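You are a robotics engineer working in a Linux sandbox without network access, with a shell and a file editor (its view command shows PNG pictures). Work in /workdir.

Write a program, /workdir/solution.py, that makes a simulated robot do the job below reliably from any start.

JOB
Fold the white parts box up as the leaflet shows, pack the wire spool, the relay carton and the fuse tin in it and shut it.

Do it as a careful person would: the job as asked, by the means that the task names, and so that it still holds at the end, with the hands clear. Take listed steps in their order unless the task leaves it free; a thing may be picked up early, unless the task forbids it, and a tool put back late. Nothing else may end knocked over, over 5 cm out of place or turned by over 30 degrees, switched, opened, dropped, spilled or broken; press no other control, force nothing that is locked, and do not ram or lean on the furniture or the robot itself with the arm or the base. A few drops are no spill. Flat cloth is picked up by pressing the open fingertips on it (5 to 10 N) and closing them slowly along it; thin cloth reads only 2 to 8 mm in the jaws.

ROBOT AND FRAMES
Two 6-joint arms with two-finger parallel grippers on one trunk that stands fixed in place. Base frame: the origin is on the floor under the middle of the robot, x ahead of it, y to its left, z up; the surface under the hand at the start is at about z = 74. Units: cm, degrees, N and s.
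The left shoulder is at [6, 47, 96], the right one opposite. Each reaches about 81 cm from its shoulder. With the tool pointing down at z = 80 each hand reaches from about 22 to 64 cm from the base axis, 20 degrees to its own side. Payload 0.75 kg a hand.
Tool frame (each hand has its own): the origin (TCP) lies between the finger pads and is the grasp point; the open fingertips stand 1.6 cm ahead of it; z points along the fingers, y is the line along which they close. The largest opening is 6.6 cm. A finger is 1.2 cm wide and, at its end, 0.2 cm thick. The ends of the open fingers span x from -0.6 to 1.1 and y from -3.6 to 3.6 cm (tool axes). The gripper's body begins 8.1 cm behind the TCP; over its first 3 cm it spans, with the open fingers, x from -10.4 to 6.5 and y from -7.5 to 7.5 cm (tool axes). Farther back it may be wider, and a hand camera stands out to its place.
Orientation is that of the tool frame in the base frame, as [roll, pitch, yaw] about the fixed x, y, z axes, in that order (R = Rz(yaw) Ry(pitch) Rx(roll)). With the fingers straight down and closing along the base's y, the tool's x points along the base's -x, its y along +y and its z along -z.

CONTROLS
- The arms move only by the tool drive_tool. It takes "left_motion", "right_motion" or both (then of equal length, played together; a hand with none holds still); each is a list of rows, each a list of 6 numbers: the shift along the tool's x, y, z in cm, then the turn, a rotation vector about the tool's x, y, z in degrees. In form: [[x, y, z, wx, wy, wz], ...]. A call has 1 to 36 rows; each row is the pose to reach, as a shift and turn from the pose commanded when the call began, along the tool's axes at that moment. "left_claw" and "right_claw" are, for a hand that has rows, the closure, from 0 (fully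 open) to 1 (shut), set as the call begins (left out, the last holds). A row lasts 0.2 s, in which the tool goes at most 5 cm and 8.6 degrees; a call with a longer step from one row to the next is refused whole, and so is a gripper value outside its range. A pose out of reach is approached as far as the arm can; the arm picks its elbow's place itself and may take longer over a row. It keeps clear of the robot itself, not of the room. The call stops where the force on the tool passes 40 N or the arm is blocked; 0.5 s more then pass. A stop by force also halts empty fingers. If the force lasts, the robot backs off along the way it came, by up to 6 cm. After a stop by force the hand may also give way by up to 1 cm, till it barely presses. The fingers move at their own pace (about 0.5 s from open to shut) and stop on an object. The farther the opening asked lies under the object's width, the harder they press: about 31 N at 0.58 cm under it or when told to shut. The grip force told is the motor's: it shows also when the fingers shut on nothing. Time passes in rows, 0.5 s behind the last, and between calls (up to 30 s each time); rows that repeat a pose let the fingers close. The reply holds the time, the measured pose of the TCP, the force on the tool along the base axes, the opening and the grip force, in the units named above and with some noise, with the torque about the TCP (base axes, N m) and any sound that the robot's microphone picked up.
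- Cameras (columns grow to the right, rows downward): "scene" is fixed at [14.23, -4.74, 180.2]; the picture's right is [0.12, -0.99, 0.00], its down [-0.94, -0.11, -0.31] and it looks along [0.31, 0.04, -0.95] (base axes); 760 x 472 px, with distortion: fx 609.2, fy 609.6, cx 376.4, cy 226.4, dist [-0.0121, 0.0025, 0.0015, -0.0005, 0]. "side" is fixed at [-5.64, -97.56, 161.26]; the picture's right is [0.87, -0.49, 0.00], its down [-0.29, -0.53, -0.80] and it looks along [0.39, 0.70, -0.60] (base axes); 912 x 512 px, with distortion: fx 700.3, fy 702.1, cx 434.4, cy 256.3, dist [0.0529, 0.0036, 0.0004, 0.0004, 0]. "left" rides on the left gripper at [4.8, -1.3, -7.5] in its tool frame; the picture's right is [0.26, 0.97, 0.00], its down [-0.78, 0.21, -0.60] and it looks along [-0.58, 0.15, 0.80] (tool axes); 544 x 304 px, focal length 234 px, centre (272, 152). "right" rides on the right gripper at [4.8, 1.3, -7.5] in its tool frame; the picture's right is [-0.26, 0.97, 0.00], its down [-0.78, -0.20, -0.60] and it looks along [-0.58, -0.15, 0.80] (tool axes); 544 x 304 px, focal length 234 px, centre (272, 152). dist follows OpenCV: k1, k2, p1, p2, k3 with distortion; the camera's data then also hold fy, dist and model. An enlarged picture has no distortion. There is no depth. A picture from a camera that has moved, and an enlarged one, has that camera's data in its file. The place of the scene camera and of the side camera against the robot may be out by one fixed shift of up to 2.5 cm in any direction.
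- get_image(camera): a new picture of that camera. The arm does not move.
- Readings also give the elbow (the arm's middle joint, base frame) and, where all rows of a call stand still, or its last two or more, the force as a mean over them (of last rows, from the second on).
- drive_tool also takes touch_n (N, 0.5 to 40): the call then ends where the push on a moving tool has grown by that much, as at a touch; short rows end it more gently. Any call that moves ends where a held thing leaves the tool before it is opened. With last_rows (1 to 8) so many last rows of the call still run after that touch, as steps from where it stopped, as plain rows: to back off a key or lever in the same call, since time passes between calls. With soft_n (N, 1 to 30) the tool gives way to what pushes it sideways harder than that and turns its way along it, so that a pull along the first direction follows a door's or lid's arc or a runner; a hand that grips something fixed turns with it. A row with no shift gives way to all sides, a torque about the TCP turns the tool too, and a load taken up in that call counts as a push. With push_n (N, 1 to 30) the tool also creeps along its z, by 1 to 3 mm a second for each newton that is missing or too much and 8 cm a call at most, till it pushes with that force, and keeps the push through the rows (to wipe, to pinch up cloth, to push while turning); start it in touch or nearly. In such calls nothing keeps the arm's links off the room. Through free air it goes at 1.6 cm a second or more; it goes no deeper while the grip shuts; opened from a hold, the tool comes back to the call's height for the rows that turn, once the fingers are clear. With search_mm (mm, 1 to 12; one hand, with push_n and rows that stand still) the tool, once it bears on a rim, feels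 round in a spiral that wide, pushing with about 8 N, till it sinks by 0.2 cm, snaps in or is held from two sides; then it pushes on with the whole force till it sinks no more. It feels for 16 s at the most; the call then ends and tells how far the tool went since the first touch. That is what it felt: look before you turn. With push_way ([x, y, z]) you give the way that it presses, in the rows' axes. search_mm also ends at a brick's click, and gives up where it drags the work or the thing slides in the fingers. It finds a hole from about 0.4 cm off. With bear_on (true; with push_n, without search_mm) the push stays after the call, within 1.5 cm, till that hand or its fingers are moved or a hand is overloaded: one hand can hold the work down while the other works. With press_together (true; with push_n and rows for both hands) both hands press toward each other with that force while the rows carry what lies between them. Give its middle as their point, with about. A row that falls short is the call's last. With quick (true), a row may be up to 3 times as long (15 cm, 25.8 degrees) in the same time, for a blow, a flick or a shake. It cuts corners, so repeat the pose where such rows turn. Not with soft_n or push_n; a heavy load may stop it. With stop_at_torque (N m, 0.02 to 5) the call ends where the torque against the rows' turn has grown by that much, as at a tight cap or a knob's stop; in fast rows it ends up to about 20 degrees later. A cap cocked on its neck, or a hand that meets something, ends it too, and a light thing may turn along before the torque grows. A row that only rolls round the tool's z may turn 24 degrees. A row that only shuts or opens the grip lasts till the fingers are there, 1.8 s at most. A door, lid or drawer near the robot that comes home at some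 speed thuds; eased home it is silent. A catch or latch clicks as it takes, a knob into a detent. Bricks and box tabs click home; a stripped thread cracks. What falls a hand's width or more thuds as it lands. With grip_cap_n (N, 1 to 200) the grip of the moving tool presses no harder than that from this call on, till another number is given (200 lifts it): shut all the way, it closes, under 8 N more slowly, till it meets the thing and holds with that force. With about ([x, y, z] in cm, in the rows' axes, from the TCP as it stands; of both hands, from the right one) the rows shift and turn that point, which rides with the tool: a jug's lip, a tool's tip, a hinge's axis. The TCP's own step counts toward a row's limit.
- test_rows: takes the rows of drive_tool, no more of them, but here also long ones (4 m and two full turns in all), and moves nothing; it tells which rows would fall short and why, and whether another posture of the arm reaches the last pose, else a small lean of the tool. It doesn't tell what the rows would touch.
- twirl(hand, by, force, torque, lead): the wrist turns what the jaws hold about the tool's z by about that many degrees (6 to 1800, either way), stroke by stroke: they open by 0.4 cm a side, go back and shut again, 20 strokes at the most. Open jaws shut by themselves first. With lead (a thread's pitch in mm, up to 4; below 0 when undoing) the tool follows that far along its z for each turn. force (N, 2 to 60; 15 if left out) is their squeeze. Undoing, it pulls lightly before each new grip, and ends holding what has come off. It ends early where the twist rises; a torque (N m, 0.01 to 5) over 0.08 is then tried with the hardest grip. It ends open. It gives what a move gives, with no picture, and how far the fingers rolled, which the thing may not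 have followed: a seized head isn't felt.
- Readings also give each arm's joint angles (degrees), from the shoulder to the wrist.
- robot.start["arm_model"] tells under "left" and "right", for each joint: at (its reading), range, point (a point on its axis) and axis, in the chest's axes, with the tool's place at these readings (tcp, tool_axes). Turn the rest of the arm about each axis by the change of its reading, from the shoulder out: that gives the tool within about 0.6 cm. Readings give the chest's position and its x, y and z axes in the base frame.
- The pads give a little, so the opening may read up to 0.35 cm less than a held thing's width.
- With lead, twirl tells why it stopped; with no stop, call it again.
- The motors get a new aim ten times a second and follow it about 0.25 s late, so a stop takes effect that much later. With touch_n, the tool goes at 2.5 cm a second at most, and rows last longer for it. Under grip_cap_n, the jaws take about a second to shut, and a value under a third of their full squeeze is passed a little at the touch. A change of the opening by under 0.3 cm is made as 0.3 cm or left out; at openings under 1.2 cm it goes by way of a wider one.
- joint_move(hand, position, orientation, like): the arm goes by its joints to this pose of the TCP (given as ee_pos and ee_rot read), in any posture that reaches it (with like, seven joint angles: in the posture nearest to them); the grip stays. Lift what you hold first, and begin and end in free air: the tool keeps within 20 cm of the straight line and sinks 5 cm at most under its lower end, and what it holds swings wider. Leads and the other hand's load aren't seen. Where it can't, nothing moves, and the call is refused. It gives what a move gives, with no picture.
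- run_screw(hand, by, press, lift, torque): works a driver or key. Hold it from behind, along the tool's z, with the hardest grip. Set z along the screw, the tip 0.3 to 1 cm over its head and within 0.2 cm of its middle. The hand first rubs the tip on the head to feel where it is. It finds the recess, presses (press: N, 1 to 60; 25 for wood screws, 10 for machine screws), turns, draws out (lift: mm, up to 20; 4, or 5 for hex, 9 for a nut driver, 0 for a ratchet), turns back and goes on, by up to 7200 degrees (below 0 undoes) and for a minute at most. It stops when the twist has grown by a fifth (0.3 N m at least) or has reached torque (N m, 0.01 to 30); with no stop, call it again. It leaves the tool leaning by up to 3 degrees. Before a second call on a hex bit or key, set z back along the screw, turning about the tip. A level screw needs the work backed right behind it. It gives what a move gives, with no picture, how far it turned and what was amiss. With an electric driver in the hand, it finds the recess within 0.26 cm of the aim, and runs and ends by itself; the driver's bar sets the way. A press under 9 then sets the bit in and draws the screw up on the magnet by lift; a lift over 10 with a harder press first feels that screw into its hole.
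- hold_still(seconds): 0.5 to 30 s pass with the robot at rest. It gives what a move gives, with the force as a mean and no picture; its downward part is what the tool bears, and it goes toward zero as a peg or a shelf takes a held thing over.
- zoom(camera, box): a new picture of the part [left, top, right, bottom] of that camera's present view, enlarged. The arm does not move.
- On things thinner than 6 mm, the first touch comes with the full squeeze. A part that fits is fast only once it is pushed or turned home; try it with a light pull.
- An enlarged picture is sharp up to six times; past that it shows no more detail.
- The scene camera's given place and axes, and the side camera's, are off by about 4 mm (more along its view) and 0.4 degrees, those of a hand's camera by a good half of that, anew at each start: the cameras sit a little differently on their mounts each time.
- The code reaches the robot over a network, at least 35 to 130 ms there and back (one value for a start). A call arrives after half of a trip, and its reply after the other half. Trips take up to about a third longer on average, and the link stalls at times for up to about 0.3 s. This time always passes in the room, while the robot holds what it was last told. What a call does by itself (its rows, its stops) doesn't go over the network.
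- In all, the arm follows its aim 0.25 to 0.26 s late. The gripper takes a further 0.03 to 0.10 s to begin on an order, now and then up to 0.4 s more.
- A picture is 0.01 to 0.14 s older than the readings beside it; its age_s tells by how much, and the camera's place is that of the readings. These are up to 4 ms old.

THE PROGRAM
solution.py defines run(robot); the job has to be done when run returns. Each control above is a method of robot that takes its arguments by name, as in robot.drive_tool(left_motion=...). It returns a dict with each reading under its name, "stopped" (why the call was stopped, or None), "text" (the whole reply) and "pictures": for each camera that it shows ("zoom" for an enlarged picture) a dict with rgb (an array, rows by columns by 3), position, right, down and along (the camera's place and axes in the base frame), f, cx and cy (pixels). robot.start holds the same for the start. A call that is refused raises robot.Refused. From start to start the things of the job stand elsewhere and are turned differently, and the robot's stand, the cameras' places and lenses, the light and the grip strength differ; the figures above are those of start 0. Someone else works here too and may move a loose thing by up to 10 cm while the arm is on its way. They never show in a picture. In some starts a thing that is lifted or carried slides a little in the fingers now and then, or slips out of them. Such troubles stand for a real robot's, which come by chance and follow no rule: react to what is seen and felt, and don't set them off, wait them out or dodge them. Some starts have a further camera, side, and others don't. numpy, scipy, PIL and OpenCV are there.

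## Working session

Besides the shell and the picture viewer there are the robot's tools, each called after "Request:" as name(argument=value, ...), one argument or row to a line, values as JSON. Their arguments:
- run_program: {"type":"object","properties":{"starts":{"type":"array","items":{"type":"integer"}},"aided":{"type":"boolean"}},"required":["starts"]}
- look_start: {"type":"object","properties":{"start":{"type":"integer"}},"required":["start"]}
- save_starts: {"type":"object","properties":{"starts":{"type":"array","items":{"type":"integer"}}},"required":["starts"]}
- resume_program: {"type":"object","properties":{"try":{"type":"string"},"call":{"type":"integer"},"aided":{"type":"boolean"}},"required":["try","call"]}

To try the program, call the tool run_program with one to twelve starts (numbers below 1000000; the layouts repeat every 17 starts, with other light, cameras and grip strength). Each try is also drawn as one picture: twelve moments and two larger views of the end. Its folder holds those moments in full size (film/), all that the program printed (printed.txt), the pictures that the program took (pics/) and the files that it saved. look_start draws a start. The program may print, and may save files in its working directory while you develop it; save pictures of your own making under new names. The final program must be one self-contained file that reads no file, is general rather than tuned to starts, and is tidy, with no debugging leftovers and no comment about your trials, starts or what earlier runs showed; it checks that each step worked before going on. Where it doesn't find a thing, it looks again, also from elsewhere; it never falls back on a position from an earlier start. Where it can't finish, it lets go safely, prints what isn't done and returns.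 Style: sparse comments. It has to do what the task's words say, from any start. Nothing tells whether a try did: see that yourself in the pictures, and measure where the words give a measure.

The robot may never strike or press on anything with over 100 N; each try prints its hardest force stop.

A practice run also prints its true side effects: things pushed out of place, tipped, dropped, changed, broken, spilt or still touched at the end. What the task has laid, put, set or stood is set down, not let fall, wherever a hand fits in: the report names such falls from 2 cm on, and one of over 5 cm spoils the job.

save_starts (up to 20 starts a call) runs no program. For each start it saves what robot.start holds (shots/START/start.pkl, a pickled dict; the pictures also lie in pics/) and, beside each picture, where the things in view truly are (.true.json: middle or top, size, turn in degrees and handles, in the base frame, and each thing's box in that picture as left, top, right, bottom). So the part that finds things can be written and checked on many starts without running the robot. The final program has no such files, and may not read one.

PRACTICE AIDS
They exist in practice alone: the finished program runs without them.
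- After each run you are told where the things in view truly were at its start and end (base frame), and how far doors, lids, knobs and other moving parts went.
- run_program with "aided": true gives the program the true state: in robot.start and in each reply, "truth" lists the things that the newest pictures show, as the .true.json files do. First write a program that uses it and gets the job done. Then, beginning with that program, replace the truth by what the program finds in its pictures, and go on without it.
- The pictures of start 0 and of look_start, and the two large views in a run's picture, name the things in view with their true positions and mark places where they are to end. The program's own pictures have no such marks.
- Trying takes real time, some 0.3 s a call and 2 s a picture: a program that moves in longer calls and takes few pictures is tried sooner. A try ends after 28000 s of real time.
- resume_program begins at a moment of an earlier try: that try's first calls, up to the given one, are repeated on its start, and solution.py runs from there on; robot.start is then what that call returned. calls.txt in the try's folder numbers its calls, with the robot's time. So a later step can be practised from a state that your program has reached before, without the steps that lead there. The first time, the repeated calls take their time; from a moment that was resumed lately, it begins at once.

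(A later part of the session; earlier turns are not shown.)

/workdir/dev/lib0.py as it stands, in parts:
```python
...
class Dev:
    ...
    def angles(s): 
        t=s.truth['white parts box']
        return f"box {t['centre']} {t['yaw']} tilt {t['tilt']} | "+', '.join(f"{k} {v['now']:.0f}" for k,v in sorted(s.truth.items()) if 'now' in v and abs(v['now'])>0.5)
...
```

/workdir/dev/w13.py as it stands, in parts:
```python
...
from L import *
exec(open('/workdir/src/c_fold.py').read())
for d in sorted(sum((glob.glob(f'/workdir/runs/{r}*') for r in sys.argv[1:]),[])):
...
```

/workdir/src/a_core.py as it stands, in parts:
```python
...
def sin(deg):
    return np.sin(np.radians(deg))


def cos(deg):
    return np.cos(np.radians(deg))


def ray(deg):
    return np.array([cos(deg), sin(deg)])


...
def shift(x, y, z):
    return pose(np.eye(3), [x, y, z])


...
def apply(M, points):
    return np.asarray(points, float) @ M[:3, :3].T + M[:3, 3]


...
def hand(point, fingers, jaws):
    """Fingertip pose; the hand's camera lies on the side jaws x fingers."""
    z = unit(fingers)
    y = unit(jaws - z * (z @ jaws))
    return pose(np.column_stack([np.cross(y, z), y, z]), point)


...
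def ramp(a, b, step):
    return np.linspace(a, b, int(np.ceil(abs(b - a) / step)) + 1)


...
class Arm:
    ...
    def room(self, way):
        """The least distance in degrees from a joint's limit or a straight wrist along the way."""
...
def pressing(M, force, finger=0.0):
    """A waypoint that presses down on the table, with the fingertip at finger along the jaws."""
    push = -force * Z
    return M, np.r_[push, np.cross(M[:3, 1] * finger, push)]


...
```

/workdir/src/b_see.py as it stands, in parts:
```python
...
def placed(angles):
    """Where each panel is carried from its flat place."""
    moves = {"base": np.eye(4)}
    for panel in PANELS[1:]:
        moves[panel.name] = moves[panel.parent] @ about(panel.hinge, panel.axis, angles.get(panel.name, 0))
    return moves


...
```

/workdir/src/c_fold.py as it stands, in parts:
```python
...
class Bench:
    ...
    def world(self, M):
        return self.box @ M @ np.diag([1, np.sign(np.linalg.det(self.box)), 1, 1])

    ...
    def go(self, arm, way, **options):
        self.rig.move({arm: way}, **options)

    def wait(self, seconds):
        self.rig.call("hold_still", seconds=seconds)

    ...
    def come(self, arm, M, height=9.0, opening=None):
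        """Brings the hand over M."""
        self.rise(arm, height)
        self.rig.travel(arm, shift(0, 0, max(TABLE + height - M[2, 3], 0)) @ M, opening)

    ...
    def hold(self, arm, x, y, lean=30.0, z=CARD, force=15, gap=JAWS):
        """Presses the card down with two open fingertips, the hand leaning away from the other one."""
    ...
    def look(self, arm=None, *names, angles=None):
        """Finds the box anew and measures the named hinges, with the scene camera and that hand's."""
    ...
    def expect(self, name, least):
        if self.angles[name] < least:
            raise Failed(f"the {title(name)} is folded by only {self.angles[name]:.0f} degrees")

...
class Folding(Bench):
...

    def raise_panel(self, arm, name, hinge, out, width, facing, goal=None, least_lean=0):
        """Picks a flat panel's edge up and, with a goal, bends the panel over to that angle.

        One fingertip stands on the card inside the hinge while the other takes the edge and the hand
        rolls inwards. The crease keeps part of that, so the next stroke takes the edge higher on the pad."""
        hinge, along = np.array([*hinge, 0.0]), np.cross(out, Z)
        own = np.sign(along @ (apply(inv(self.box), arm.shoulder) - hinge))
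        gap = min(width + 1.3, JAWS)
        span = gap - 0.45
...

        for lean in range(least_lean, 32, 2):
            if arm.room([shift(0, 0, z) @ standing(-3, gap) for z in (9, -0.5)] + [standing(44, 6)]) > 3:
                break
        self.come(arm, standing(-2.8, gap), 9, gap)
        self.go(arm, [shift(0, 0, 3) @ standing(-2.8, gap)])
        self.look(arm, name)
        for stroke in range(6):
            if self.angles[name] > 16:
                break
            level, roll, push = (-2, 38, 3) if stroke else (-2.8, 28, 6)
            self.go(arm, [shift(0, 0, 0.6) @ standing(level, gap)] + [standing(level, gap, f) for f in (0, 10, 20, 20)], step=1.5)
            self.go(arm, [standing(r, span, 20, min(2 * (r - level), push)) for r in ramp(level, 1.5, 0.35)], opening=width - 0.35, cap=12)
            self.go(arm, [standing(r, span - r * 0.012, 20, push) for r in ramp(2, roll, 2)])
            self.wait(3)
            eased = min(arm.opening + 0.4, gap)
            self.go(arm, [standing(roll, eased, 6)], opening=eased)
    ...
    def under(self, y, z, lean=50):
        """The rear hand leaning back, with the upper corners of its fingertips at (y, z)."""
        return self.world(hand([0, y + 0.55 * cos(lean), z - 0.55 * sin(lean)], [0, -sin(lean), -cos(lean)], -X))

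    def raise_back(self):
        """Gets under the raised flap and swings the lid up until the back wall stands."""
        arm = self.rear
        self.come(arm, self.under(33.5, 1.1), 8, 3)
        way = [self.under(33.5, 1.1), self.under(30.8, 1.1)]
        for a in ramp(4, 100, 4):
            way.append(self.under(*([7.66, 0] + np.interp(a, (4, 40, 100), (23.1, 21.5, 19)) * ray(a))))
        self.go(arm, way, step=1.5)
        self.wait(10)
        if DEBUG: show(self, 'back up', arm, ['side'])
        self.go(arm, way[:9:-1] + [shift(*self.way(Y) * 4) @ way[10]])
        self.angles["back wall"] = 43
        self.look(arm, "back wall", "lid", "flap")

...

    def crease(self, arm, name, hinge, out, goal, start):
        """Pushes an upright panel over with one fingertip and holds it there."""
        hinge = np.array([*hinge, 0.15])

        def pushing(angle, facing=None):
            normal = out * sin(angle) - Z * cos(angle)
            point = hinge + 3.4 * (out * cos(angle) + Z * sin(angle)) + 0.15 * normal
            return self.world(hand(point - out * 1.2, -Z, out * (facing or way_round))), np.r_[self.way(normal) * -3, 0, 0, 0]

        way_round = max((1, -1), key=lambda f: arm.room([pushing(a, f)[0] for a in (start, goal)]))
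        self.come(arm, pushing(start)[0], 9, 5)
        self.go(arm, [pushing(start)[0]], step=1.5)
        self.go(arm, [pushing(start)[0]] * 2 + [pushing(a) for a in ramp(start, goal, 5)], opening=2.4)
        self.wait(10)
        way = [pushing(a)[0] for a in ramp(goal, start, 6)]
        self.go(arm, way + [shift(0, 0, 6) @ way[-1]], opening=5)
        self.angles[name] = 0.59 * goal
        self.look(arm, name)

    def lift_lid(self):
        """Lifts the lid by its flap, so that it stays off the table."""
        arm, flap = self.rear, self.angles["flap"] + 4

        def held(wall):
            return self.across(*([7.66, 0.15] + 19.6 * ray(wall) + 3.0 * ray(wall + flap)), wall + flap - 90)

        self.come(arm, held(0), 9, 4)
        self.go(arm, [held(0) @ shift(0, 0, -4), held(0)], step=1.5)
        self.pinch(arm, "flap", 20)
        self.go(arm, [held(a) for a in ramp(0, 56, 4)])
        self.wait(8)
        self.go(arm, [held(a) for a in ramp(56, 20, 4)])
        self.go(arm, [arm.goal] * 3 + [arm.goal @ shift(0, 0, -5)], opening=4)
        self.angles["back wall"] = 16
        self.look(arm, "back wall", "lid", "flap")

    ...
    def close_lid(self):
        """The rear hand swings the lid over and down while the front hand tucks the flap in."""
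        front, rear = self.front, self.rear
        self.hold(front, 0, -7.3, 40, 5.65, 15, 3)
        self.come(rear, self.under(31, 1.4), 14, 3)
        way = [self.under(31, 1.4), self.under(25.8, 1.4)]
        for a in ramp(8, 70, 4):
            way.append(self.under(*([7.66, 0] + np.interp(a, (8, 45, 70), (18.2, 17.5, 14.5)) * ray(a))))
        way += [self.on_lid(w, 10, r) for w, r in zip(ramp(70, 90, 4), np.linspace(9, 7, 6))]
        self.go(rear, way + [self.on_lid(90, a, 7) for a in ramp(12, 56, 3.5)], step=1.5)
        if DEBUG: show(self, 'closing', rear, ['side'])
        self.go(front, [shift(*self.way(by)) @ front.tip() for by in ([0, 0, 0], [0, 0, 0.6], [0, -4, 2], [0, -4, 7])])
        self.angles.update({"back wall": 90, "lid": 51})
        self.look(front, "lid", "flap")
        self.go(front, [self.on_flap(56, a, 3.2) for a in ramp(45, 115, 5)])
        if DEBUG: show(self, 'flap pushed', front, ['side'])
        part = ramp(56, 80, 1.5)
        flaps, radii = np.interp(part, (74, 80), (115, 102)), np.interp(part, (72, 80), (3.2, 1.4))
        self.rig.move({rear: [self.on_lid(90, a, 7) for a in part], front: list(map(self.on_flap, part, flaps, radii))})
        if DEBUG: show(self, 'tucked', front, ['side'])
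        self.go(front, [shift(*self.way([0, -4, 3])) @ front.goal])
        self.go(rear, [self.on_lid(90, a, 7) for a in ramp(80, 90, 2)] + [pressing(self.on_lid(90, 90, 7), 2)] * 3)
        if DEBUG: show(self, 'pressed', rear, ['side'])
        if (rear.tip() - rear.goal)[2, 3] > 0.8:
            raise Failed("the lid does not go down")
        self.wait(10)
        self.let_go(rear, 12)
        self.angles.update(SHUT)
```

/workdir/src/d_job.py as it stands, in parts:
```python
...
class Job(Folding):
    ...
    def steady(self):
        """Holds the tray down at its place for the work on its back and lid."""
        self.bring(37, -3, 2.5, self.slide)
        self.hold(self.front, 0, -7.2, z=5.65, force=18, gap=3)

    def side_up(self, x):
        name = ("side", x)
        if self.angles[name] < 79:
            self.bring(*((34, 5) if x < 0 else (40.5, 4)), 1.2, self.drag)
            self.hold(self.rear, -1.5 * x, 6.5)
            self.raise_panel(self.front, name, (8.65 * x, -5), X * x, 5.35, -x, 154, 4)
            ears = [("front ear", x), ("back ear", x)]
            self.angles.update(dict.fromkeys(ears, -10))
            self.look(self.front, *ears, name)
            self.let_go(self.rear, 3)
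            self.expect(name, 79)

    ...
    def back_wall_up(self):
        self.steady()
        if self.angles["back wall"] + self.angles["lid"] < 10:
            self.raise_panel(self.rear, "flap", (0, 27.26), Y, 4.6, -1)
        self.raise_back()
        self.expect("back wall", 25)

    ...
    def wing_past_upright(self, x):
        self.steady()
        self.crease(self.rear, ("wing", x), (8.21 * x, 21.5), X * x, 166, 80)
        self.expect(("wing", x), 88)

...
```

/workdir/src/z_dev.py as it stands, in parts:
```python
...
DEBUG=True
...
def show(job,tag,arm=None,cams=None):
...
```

Request:
resume_program(
  try="056_start28",
  call=330,
  aided=true,
)

```text
start 28: the program ran to its end; ended at 726 s after 31 calls; force stops 0; side effects: parcel roll is still touched; parcel lid is still touched; picture: runs/059_start28/film.png
truly, at the start (base frame, cm): white parts box middle [38.0, 6.2, 74.1], turned -156.0 degrees; wire spool middle [51.5, 46.2, 74.9], turned 62.0 degrees; white parts box inside top [38.1, 6.0, 74.3], turned -156.0 degrees; relay carton middle [51.2, -39.6, 74.9], turned 133.0 degrees; fuse tin middle [60.4, -32.9, 74.8], turned 64.0 degrees; white parts box wall top middle [32.6, 18.3, 74.1], turned to -0.0 degrees (shut 90.0, open 0.0); white parts box front wall middle [33.8, 15.6, 74.1], turned to -0.0 degrees (shut 90.0, open 0.0); white parts box inner wall middle [31.4, 21.0, 74.1], turned to -0.0 degrees (shut 90.0, open 0.0); white parts box left front ear middle [44.2, 20.1, 74.1], turned to -0.0 degrees (shut 90.0, open 0.0); white parts box right lid wing middle [36.9, -16.7, 74.1], turned to 0.0 degrees (shut 90.0, open 0.0); white parts box left side middle [48.4, 10.7, 74.1], turned to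 -0.0 degrees (shut 90.0, open 0.0); white parts box right front ear middle [23.5, 11.0, 74.1], turned to -0.0 degrees (shut 90.0, open 0.0); white parts box right back ear middle [31.8, -7.8, 74.1], turned to 0.0 degrees (shut 90.0, open 0.0); white parts box lid middle [46.1, -12.2, 74.1], turned to 0.0 degrees (shut 90.0, open 0.0); white parts box lid flap middle [49.9, -20.8, 74.1], turned to 0.0 degrees (shut 90.0, open 0.0); white parts box right side middle [27.7, 1.6, 74.1], turned to -0.0 degrees (shut 90.0, open 0.0)
truly, at the end (base frame, cm): white parts box middle [37.5, -3.0, 74.3], turned -179.0 degrees; wire spool middle [51.5, 46.2, 74.9], turned 62.0 degrees; white parts box inside top [37.5, -3.2, 74.4], turned -179.0 degrees; relay carton middle [46.9, -47.6, 74.9], turned 149.0 degrees; fuse tin middle [60.4, -32.9, 74.8], turned 64.0 degrees; white parts box wall top middle [37.3, 4.3, 79.5], turned to 87.1 degrees (shut 90.0, open 0.0); white parts box front wall middle [37.3, 4.7, 76.8], turned to 90.5 degrees (shut 90.0, open 0.0); white parts box inner wall middle [37.4, 4.0, 76.9], turned to 92.1 degrees (shut 90.0, open 0.0); white parts box lid flap middle [37.5, -5.6, 95.3], turned to 20.2 degrees (shut 90.0, open 0.0); white parts box lid middle [37.5, -8.7, 86.6], turned to 13.3 degrees (shut 90.0, open 0.0); white parts box right lid wing middle [27.3, -8.8, 86.9], turned to 0.4 degrees (shut 90.0, open 0.0); white parts box left lid wing middle [47.8, -8.5, 86.9], turned to 0.2 degrees (shut 90.0, open 0.0); white parts box right side middle [28.8, -3.1, 76.9], turned to 90.1 degrees (shut 90.0, open 0.0); white parts box left side middle [46.1, -2.8, 76.9], turned to 89.6 degrees (shut 90.0, open 0.0); white parts box back wall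 middle [37.6, -10.6, 77.1], turned to 90.5 degrees (shut 90.0, open 0.0); parts box leaflet middle [74.7, -2.1, 87.3], turned -87.0 degrees
truly, parts that move: white parts box wall top turns from 90 (shut) to 0 (open) degrees: -0 at the start, -0 to 87.2 on the way, 87.1 at the end; white parts box front wall turns from 90 (shut) to 0 (open) degrees: -0 at the start, -0 to 90.5 on the way, 90.5 at the end; white parts box inner wall turns from 90 (shut) to 0 (open) degrees: -0 at the start, -0 to 92.1 on the way, 92.1 at the end; white parts box left front ear turns from 90 (shut) to 0 (open) degrees: -0 at the start, -0 to -0 on the way, -0 at the end; white parts box right lid wing turns from 90 (shut) to 0 (open) degrees: 0 at the start, 0 to 0.4 on the way, 0.4 at the end; white parts box left side turns from 90 (shut) to 0 (open) degrees: -0 at the start, -0 to 89.6 on the way, 89.6 at the end; white parts box right front ear turns from 90 (shut) to 0 (open) degrees: -0 at the start, -0 to -0 on the way, -0 at the end; white parts box right back ear turns from 90 (shut) to 0 (open) degrees: 0 at the start, 0 to 90 on the way, 90 at the end
```

```bash
cd /workdir; cat runs/059_start28/out.txt
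```

```text
0 w -0.5 {'lid': 0.2, 'flap': 17.2} [-0.1  6.8  4.6]
4 w 0.0 {'lid': -0.0, 'flap': 31.8} [3.5 9.6 4.7]
10 w 6.5 {'lid': 6.9, 'flap': 26.5} [-2.1  0.7 -2.7]
16 w 11.0 {'lid': 10.4, 'flap': 26.0} [-2.1  1.5 -2.5]
22 w 14.5 {'lid': 11.9, 'flap': 24.8} [-1.   0.2 -3.8]
28 w 20.5 {'lid': 12.3, 'flap': 21.7} [ 0.2  0.6 -2.2]
34 w 26.5 {'lid': 12.9, 'flap': 20.2} [ 0.8  0.4 -2.8]
40 w 32.0 {'lid': 12.9, 'flap': 20.2} [ 0.5 -0.  -2.3]
52 w 44.5 {'lid': 12.9, 'flap': 20.2} [ 0.   0.8 -2.2]
64 w 56.5 {'lid': 12.7, 'flap': 20.2} [ 0.2  0.9 -2.3]
80 w 73.0 {'bw': 72.2, 'lid': 11.5, 'flap': 20.2} [2.4 2.4 0.4]
100 w 91.5 {'bw': 90.5, 'lid': 13.3, 'flap': 20.2} [1.9 3.1 1.2]
```

```bash
cd /workdir; python3 - <<'E'
def sub(p,a,b):
    s=open('src/'+p).read(); assert s.count(a)==1,(p,a,s.count(a)); open('src/'+p,'w').write(s.replace(a,b))
sub('c_fold.py','''        self.come(arm, self.under(33.5, 1.1), 8, 3)
        way = [self.under(33.5, 1.1), self.under(30.8, 1.1)]
        for a in ramp(4, 100, 4):
            way.append(self.under(*([7.66, 0] + np.interp(a, (4, 40, 100), (23.1, 21.5, 19)) * ray(a))))
        self.go(arm, way, step=1.5)
        self.wait(10)
        if DEBUG: show(self, 'back up', arm, ['side'])
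        self.go(arm, way[:9:-1] + [shift(*self.way(Y) * 4) @ way[10]])
        self.angles["back wall"] = 43
''','''        self.come(arm, self.under(33.5, 1.5, 45), 8, 3)
        self.go(arm, [self.under(33.5, 1.5, 45)] + [pressing(self.under(y, 0.8, 45), 3) for y in (33.5, 33.5, 30.8)], step=1.0)
        if DEBUG: show(self, 'under', arm, [])
        way = [self.under(*([7.66, 0] + np.interp(a, (4, 10, 28, 100), (23.1, 22.7, 19.5, 18.7)) * ray(a))) for a in ramp(4, 100, 4)]
        self.go(arm, way, step=1.5)
        self.wait(10)
        if DEBUG: show(self, 'back up', arm, ['side'])
        self.go(arm, way[:7:-1] + [shift(*self.way(Y) * 6) @ way[8]])
        self.angles["back wall"] = 44
''')
sub('c_fold.py','def raise_panel(self, arm, name, hinge, out, width, facing, goal=None, least_lean=0):','def raise_panel(self, arm, name, hinge, out, width, facing, enough=16, goal=None, least_lean=0):')
sub('c_fold.py','if self.angles[name] > 16:','if self.angles[name] > enough:')
sub('d_job.py','5.35, -x, 154, 4)','5.35, -x, goal=154, least_lean=4)')
sub('d_job.py','Y, 4.6, -1)','Y, 4.6, -1, enough=21)')
sub('d_job.py','self.expect("back wall", 25)','self.expect("back wall", 34)')
sub('d_job.py','self.hold(self.front, 0, -7.2, z=5.65','self.hold(self.front, 0, -6.95, z=5.65')
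sub('c_fold.py','self.hold(front, 0, -7.3, 40, 5.65, 15, 3)','self.hold(front, 0, -7.1, 40, 5.65, 15, 3)')
s=open('src/c_fold.py').read(); i=s.index('    def crease('); j=s.index('    def lift_lid')
s=s[:i]+'''    def crease_wing(self, x, goal=166, start=80):
        """Pushes the upright wing on side x over with one fingertip and holds it there."""
        arm, out, name = self.rear, X * x, ("wing", x)
        hinge = np.array([8.21 * x, 21.5, 0.15])
        raised = max(apply(placed(self.angles)["lid"], hinge)[2] - 0.15, 0)

        def pushing(angle, facing=None):
            normal = out * sin(angle) - Z * cos(angle)
            point = hinge + 3.4 * (out * cos(angle) + Z * sin(angle)) + 0.15 * normal + Z * np.interp(angle, (110, 150), (raised, 0))
            return self.world(hand(point - out * 1.2, -Z, out * (facing or way_round))), np.r_[self.way(normal) * -3, 0, 0, 0]

        way_round = max((1, -1), key=lambda f: arm.room([pushing(a, f)[0] for a in (start, goal)]))
        self.come(arm, pushing(start)[0], 9 + raised, 5)
        self.go(arm, [pushing(start)[0]], step=1.5)
        self.go(arm, [pushing(start)[0]] * 2 + [pushing(a) for a in ramp(start, goal, 5)], opening=2.4)
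        self.wait(10)
        way = [pushing(a)[0] for a in ramp(goal, start, 6)]
        self.go(arm, way + [shift(0, 0, 6) @ way[-1]], opening=5)
        self.angles[name] = 0.59 * goal
        self.look(arm, name)

'''+s[j:]
open('src/c_fold.py','w').write(s)
sub('d_job.py','self.crease(self.rear, ("wing", x), (8.21 * x, 21.5), X * x, 166, 80)','self.crease_wing(x)')
E
grep -ho "clamped[^|]*|" runs/05[56]_*/out.txt | grep -o "fw=.*" | tr -d '\n'; echo; grep -hE "^\[1[34] " runs/056_*/out.txt | grep -oE "w[+-][0-9]+(\([0-9]+\))?" | tr '\n' ' '; echo;  grep -hE "^\[12 " runs/05[56]_*/out.txt | grep -oE "bw[-0-9()]+" | tr '\n' ' '; grep -h "^\[1 " -A2 runs/056_start29/out.txt | cut -c1-600
```

```text
fw=90 wt=57 iw=122 e[0.1 0.1 0.5] F[2 0 4] op 0.84 |fw=90 wt=57 iw=122 e[0.2 0 0.5] F[1 0 5] op 0.8 |fw=91 wt=56 iw=123 e[0.2 0 0.3] F[ 3 -3 3] op 0.79 |fw=90 wt=54 iw=123 e[0.2 0.2 0.7] F[ 3 -1 6] op 0.99 |fw=90 wt=57 iw=122 e[-0 0.2 0.3] F[ 2 -0 3] op 0.82 |fw=90 wt=58 iw=122 e[0 0.2 0.7] F[ 0 -0 7] op 0.81 |fw=90 wt=57 iw=122 e[0 0.1 0.5] F[1 1 3] op 0.79 |fw=91 wt=57 iw=122 e[0.1 0.3 0.4] F[ 1 -1 3] op 0.84 |fw=90 wt=57 iw=122 e[0 0.3 0.4] F[1 2 2] op 0.81 |fw=90 wt=58 iw=122 e[-0 0.2 0.5] F[ 3 -2 4] op 0.83 |fw=90 wt=48 iw=125 e[0.1 0.3 1 ] F[ 5 -5 12] op 1.23 |fw=91 wt=54 iw=124 e[-0 0.3 0.5] F[ 1 -0 10] op 1.0 |fw=91 wt=54 iw=124 e[0 0.4 0.6] F[ 0 -1 8] op 0.86 |fw=90 wt=58 iw=122 e[0.2 0.1 0.3] F[ 2 -1 2] op 0.81 |fw=90 wt=46 iw=124 e[0 0.4 0.8] F[ 3 -2 7] op 1.48 |fw=91 wt=57 iw=122 e[-0.1 0.2 0.5] F[ 2 -2 11] op 0.81 |
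w-100 w+100 w-98 w+102(97) w-82 w-100 w+98 w-102 w+100 w-100 w+98 w-100 w+100 w-100 w+100 
bw0 bw0 bw2 bw1 bw-1 bw-1 bw1 bw-1 bw-1 bw1 bw7 bw-1 bw0 bw1 bw0 bw1 [1 making room n49 t100] 56:wire 1.32 d0.2 e0.1 | 60 grasped: e[ 0.3 -0.1 -0.1] F[-1 -0 4] op 4.7 | 62 set down: e[ 0.1 -0.1 -0 ] F[ 1 -0 2] op 4.7 | 72:rela 0.88 d0.1 e0.0 | 76 grasped: e[ 0.2 0.2 -0.1] F[-1 1 5] op 3.92 | 78 set down: e[ 0.1 0.1 -0.1] F[0 1 2] op 3.92 | 86:fuse 0.88 d0.1 e0.1 | 90 grasped: e[ 0.3 -0.1 0 ] F[ 0 -1 0] op 0.0 | RETRY 90 the fuse tin was not grasped well
99:s1.00 s+0 s-0 fe+0 fe-2 be+0 be-2 fw0 iw0 bw0 lid0 w+0 w-0 flap0 | 
[2 sides up n101 t210] 104:s88 | 108:s86 | 111:s85 | 115:s79 | 125:s89 s--2 | 135:s86 s-5 | 145:s87 s-18(22) | 151:s80 fe--5(-1) be--5(-1) s-82 | 
```

```bash
cd /workdir; ls; wc -l src/*; cat dev/mk; cat dev/mockall
```

```text
__pycache__
dev
pics
runs
shots
solution.py
src
start0
v
  322 src/a_core.py
  237 src/b_see.py
   99 src/b_things.py
  130 src/b_tune.py
  475 src/c_fold.py
  367 src/d_job.py
    1 src/y_state.py
  101 src/z_dev.py
 1732 total
#!/bin/bash
# mk [first last]: builds the dev solution; with first > 0 the saved state is restored
cd /workdir; cat src/[a-d]_*.py src/y_state.py src/z_dev.py > solution.py
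echo "def run(robot): stages(begin(robot,${1:-0}>0),${1:-0},${2:-99})" >> solution.py; python3 -m py_compile solution.py
#!/bin/bash
cd /workdir; python3 dev/mock.py 0 1 2 3 4 5 6 7 8 > /tmp/a.txt 2>&1 &  python3 dev/mock.py 9 10 11 12 13 14 15 16 > /tmp/b.txt 2>&1; wait; cat /tmp/a.txt /tmp/b.txt | cut -c1-260 | uniq | head -40
```

```bash
cd /workdir; cat src/a_core.py
```

```text
"""Folds a roll-end mailer box with two arms, packs three things in it and shuts it."""
import re
from functools import partial

import cv2
import numpy as np
from numpy.linalg import inv, norm
from scipy.ndimage import map_coordinates
from scipy.optimize import least_squares
from scipy.spatial import ConvexHull
from scipy.spatial.transform import Rotation

TABLE = 74.0
JAWS = 6.6
X, Y, Z = np.eye(3)


class Failed(Exception):
    pass


# ---------------------------------------------------------------- poses

def unit(v):
    return np.asarray(v, float) / norm(v)


def sin(deg):
    return np.sin(np.radians(deg))


def cos(deg):
    return np.cos(np.radians(deg))


def ray(deg):
    return np.array([cos(deg), sin(deg)])


def rot(axis, deg):
    return cv2.Rodrigues(unit(axis) * np.radians(deg))[0]


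def rotvec(R):
    return Rotation.from_matrix(R).as_rotvec(degrees=True)


def pose(R, p):
    M = np.eye(4)
    M[:3, :3], M[:3, 3] = R, p
    return M


def shift(x, y, z):
    return pose(np.eye(3), [x, y, z])


def about(p, axis, deg):
    R = rot(axis, deg)
    return pose(R, p - R @ p)


def apply(M, points):
    return np.asarray(points, float) @ M[:3, :3].T + M[:3, 3]


def blend(A, B, t):
    turn = Rotation.from_rotvec(rotvec(A[:3, :3].T @ B[:3, :3]) * t, degrees=True).as_matrix()
    return pose(A[:3, :3] @ turn, A[:3, 3] * (1 - t) + B[:3, 3] * t)


def hand(point, fingers, jaws):
    """Fingertip pose; the hand's camera lies on the side jaws x fingers."""
    z = unit(fingers)
    y = unit(jaws - z * (z @ jaws))
    return pose(np.column_stack([np.cross(y, z), y, z]), point)


def nudged(M, by):
    return M @ pose(cv2.Rodrigues(np.radians(by[3:]))[0], by[:3])


def fit(misses, start, doubt, scale):
    """Least squares in which misses beyond scale count little and each value is held near zero by its doubt."""
    def residuals(values):
        m = misses(values)
        return np.r_[np.sign(m) * scale * np.sqrt(np.log1p((m / scale) ** 2)), values / doubt]

    return least_squares(residuals, start, x_scale=doubt, ftol=1e-4, max_nfev=15).x


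def ramp(a, b, step):
    return np.linspace(a, b, int(np.ceil(abs(b - a) / step)) + 1)


# ---------------------------------------------------------------- arms

TIP = shift(0, 0, 1.6)
UNTIP = shift(0, 0, -1.6)
UPPER, ELBOW_SET, FORE, WRIST = 30.0, 5.95, 30.0, 19.97 + 1.6
LOW = np.array([-172, -100, 17, -172, -102, -172])
HIGH = np.array([172, 68, 170, 172, 122, 172])
STIFF = np.array([1.5, 4.8, 4.2, 0.4, 0.9, 0.25])  # N m per degree
PLAY = np.array([0.22, 0.58, 0.48, 0.17, 0.15, 0.24])  # degrees


class Arm:
    """Poses are true fingertip poses; offsets, sag, friction and load are fed forward."""

    def __init__(self, name, reading):
        self.name = name
        self.side = 1 if name == "left" else -1
        self.sign = np.array([-1, 1, 1, -1, 1, -1]) if name == "left" else np.ones(6)
        self.shoulder = np.array([6, 47.0 * self.side, 96])
        self.base = np.eye(4)
        self.offset = np.zeros(6)
        self.bias = np.zeros(6)
        self.take(reading)
        self.resume()

    def take(self, reading):
        angles = np.array(reading[self.name + "_joint angles"])[[0, 1, 3, 4, 5, 6]]
        R = Rotation.from_euler("xyz", reading[self.name + "_ee_rot"], degrees=True).as_matrix()
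        self.read = pose(R, reading[self.name + "_ee_pos"])
        fine = self.ik(self.base @ self.read @ TIP, angles)
        self.joints = fine if fine is not None and np.abs(fine - angles).max() < 0.3 else angles
        self.force = np.array(reading[self.name + "_ft_force"])
        self.opening = reading[self.name + "_opening"]
        self.squeeze = reading[self.name + "_gripper_force"]

    def stay(self):
        """After a stop the robot holds the arm where it is."""
        self.command = self.chain(self.joints - self.sag(self.joints)[0])[0] @ UNTIP

    def resume(self):
        self.stay()
        self.recalibrated()
        self.load = np.zeros(6)
        self.way = np.zeros(6)

    def recalibrated(self):
        self.goal = self.tip()
        self.aim = self.joints + self.offset

    def chain(self, q):
        """The fingertips' pose and the joints' points and axes, as the robot reckons them."""
        a = q * self.sign
        R1 = rot(Z, a[0])
        R2 = R1 @ rot(Y, a[1])
        R3 = R2 @ rot(Y, a[2])
        R4 = R3 @ rot(Z, a[3])
        R5 = R4 @ rot(Y, a[4])
        elbow = self.shoulder + R2 @ [ELBOW_SET, 0, UPPER]
        wrist = elbow + R3[:, 2] * FORE
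        points = np.array([self.shoulder, self.shoulder, elbow, wrist, wrist, wrist])
        axes = np.array([Z, R2[:, 1], R3[:, 1], R4[:, 2], R5[:, 1], R5[:, 2]]) * self.sign[:, None]
        return pose(R5 @ rot(Z, a[5]), wrist + R5[:, 2] * WRIST), points, axes

    def fk(self, q):
        return self.base @ self.chain(q)[0]

    def ik(self, M, near=None):
        """The joints for M nearest to the given ones; with none given, the wrist bends the usual way."""
        M = inv(self.base) @ M
        w = M[:3, 3] - M[:3, 2] * WRIST - self.shoulder
        upper = np.hypot(UPPER, ELBOW_SET)
        c = (w @ w - upper ** 2 - FORE ** 2) / (2 * upper * FORE)
        if abs(c) > 1:
            return None
        bend, kink = np.arccos(c), np.arctan2(ELBOW_SET, UPPER)
        lift = np.arctan2(np.hypot(w[0], w[1]), w[2]) - np.arctan2(FORE * np.sin(bend), upper + FORE * c)
        a = np.degrees([np.arctan2(w[1], w[0]), lift - kink, bend + kink])
        W = (rot(Z, a[0]) @ rot(Y, a[1] + a[2])).T @ M[:3, :3]
        options = []
        for s in (1, -1):
            b = np.degrees([np.arctan2(s * W[1, 2], s * W[0, 2]), s * np.arccos(np.clip(W[2, 2], -1, 1)),
                            np.arctan2(s * W[2, 1], -s * W[2, 0])])
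            q = np.r_[a, b] * self.sign
            if near is None:
                return q
            q[[3, 5]] += 360 * np.round((near - q)[[3, 5]] / 360)
            options.append(q)
        return min(options, key=lambda q: np.abs(q - near).sum())

    def posture(self, M):
        q = self.ik(M)
        return q if self.allows(q, 2) else None

    def allows(self, q, margin=0):
        return q is not None and (q - self.offset > LOW + margin).all() and (q - self.offset < HIGH - margin).all()

    def room(self, way):
        """The least distance in degrees from a joint's limit or a straight wrist along the way."""
        q, least = self.posture(way[0]), np.inf
        for M in way:
            q = None if q is None else self.ik(M, q)
            if q is None:
                return -np.inf
            least = min(least, (q - self.offset - LOW).min(), (HIGH - q + self.offset).min(), q[4] - 12)
        return least

    def tip(self):
        return self.fk(self.joints + self.offset)

    def sag(self, q):
        M, p, axes = self.chain(q)
        masses = [((p[1] + p[2]) / 2, 0.9, 1), ((p[2] + p[3]) / 2, 0.8, 2),
                  (p[3] + M[:3, 2] * 4, 0.25, 4), (apply(M, [-2.5, 0, -13.6]), 0.6, 5)]
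        g = np.array([sum(np.cross(c - p[j], -0.0981 * m * Z) @ axes[j] for c, m, k in masses if k >= j)
                      for j in range(6)])
        return g * [0, 0.13, 0.16, 0.7, 0.4, 0] + [0, 0.35, 0, 0, 0, 0], PLAY + [0, 0.08 * (g[1] - 6), 0, 0, 0, 0]

    def order(self, M, load):
        """The pose to command next so that the fingertips come to M and exert the wrench load."""
        q = self.ik(M, self.aim)
        if not self.allows(q):
            raise Failed(f"the {self.name} hand cannot reach {M[:3, 3].round(1)}")
        _, p, axes = self.chain(q)
        torque = ((np.cross(M[:3, 3] - p, load[:3]) + load[3:]) * axes).sum(1) / 100
        aim = q + torque / STIFF
        self.way = np.clip(self.way + (aim - self.aim) / 0.12, -1, 1)
        self.aim, self.goal, self.load = aim, M, load
        sag, play = self.sag(q)
        return self.chain(aim - self.offset - sag - self.bias + play * self.way)[0] @ UNTIP


def pressing(M, force, finger=0.0):
    """A waypoint that presses down on the table, with the fingertip at finger along the jaws."""
    push = -force * Z
    return M, np.r_[push, np.cross(M[:3, 1] * finger, push)]


def bridge(A, B, least=1):
    """Commands from A to B that keep within a row's limits."""
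    count = max(int(max(norm(B[:3, 3] - A[:3, 3]) / 4.9, norm(rotvec(A[:3, :3].T @ B[:3, :3])) / 8.5)) + 1, least)
    return [blend(A, B, (i + 1) / count) for i in range(count)]


class Rig:
    def __init__(self, robot):
        self.robot = robot
        self.arms = [Arm(name, robot.start) for name in ("left", "right")]
        self.clicks = 0
        self.carrying = False

    def call(self, control, **arguments):
        try:
            reply = getattr(self.robot, control)(**arguments)
        except self.robot.Refused as refusal:
            raise Failed(f"{control} was refused: {refusal}") from None
        if "left_ee_pos" in reply:
            for arm in self.arms:
                arm.take(reply)
        self.clicks += "".join(re.findall("heard:.*", reply["text"])).count("click")
        return reply

    def place(self, arm, M):
        """Goes to M by the joints, which also fixes the commanded pose."""
        arm.aim = arm.posture(M)
        arm.way = np.sign(arm.aim - arm.joints - arm.offset)
        command = arm.order(M, np.zeros(6))
        like = np.insert(arm.aim, 2, 0)
        angles = Rotation.from_matrix(command[:3, :3]).as_euler("xyz", degrees=True)
        self.call("joint_move", hand=arm.name, position=command[:3, 3].tolist(), orientation=angles.tolist(),
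                  like=like.tolist())
        arm.command = command

    def rows(self, arm, way, step, turn):
        commands = []
        for point in way:
            M, load = point if isinstance(point, tuple) else (point, np.zeros(6))
            A, before = arm.goal, arm.load
            n = int(max(norm(M[:3, 3] - A[:3, 3]) / step,
                        norm(rotvec(A[:3, :3].T @ M[:3, :3])) / turn) + 0.999) or 1
            for t in np.arange(1, n + 1) / n:
                C = arm.order(blend(A, M, t), before + (load - before) * t)
                commands += bridge(commands[-1] if commands else arm.command, C)
        return commands

    def move(self, ways, opening=None, cap=None, step=3.0, turn=6.0, **more):
        """Leads the arms through their waypoints together."""
        plans = {arm: self.rows(arm, way, step, turn) for arm, way in ways.items()}
        count, first = max(len(plan) for plan in plans.values()), 0
        while first < count:
            arguments = dict(more) if cap is None else dict(more, grip_cap_n=cap)
            for arm, plan in plans.items():
                part = (plan + plan[-1:] * count)[first:min(first + 36, count)]
                steps = [inv(arm.command) @ C for C in part]
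                arguments[arm.name + "_motion"] = [[*S[:3, 3].tolist(), *rotvec(S[:3, :3]).tolist()] for S in steps]
                arm.command = part[-1]
                if opening is not None and arm in ways:
                    arguments[arm.name + "_claw"] = float(np.clip(1 - opening / JAWS, 0, 1))
            reply = self.call("drive_tool", **arguments)
            stopped = reply["stopped"] or ("out of reach" if "out of reach" in reply["text"] else None)
            row = re.search(r"row (\d+)", stopped or "")
            if row and "left the tool" in stopped and not self.carrying:
                first += min(int(row[1]), len(part))
                for arm in self.arms:
                    plan = plans.get(arm, [arm.command])
                    rest = plan[min(first, len(plan) - 1):]
                    arm.stay()
                    plans[arm] = bridge(arm.command, rest[0], 3) + rest[1:]
                count, first = max(len(plan) for plan in plans.values()), 0
            elif stopped:
                for arm in self.arms:
                    arm.resume()
                raise Failed(f"the move was stopped: {stopped}")
            else:
                first += 36

    def travel(self, arm, M, opening=None):
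        """Goes straight to M through free air, turning the hand the way its joints allow."""
        first, last = arm.ik(arm.goal, arm.aim), arm.posture(M)
        if last is None:
            raise Failed(f"the {arm.name} hand cannot reach {M[:3, 3].round(1)}")
        way = []
        for t in ramp(0, 1, 10 / max(np.abs(last - first).max(), 1))[1:]:
            W = arm.fk(first + (last - first) * t)
            straight = pose(W[:3, :3], arm.goal[:3, 3] * (1 - t) + M[:3, 3] * t)
            way.append(straight if arm.allows(arm.ik(straight, first + (last - first) * t), 1) else W)
        self.move({arm: way}, opening, step=4.0, turn=7.0)
        arm.bias += 0.4 * np.clip(arm.joints + arm.offset - arm.aim, -0.6, 0.6)
```

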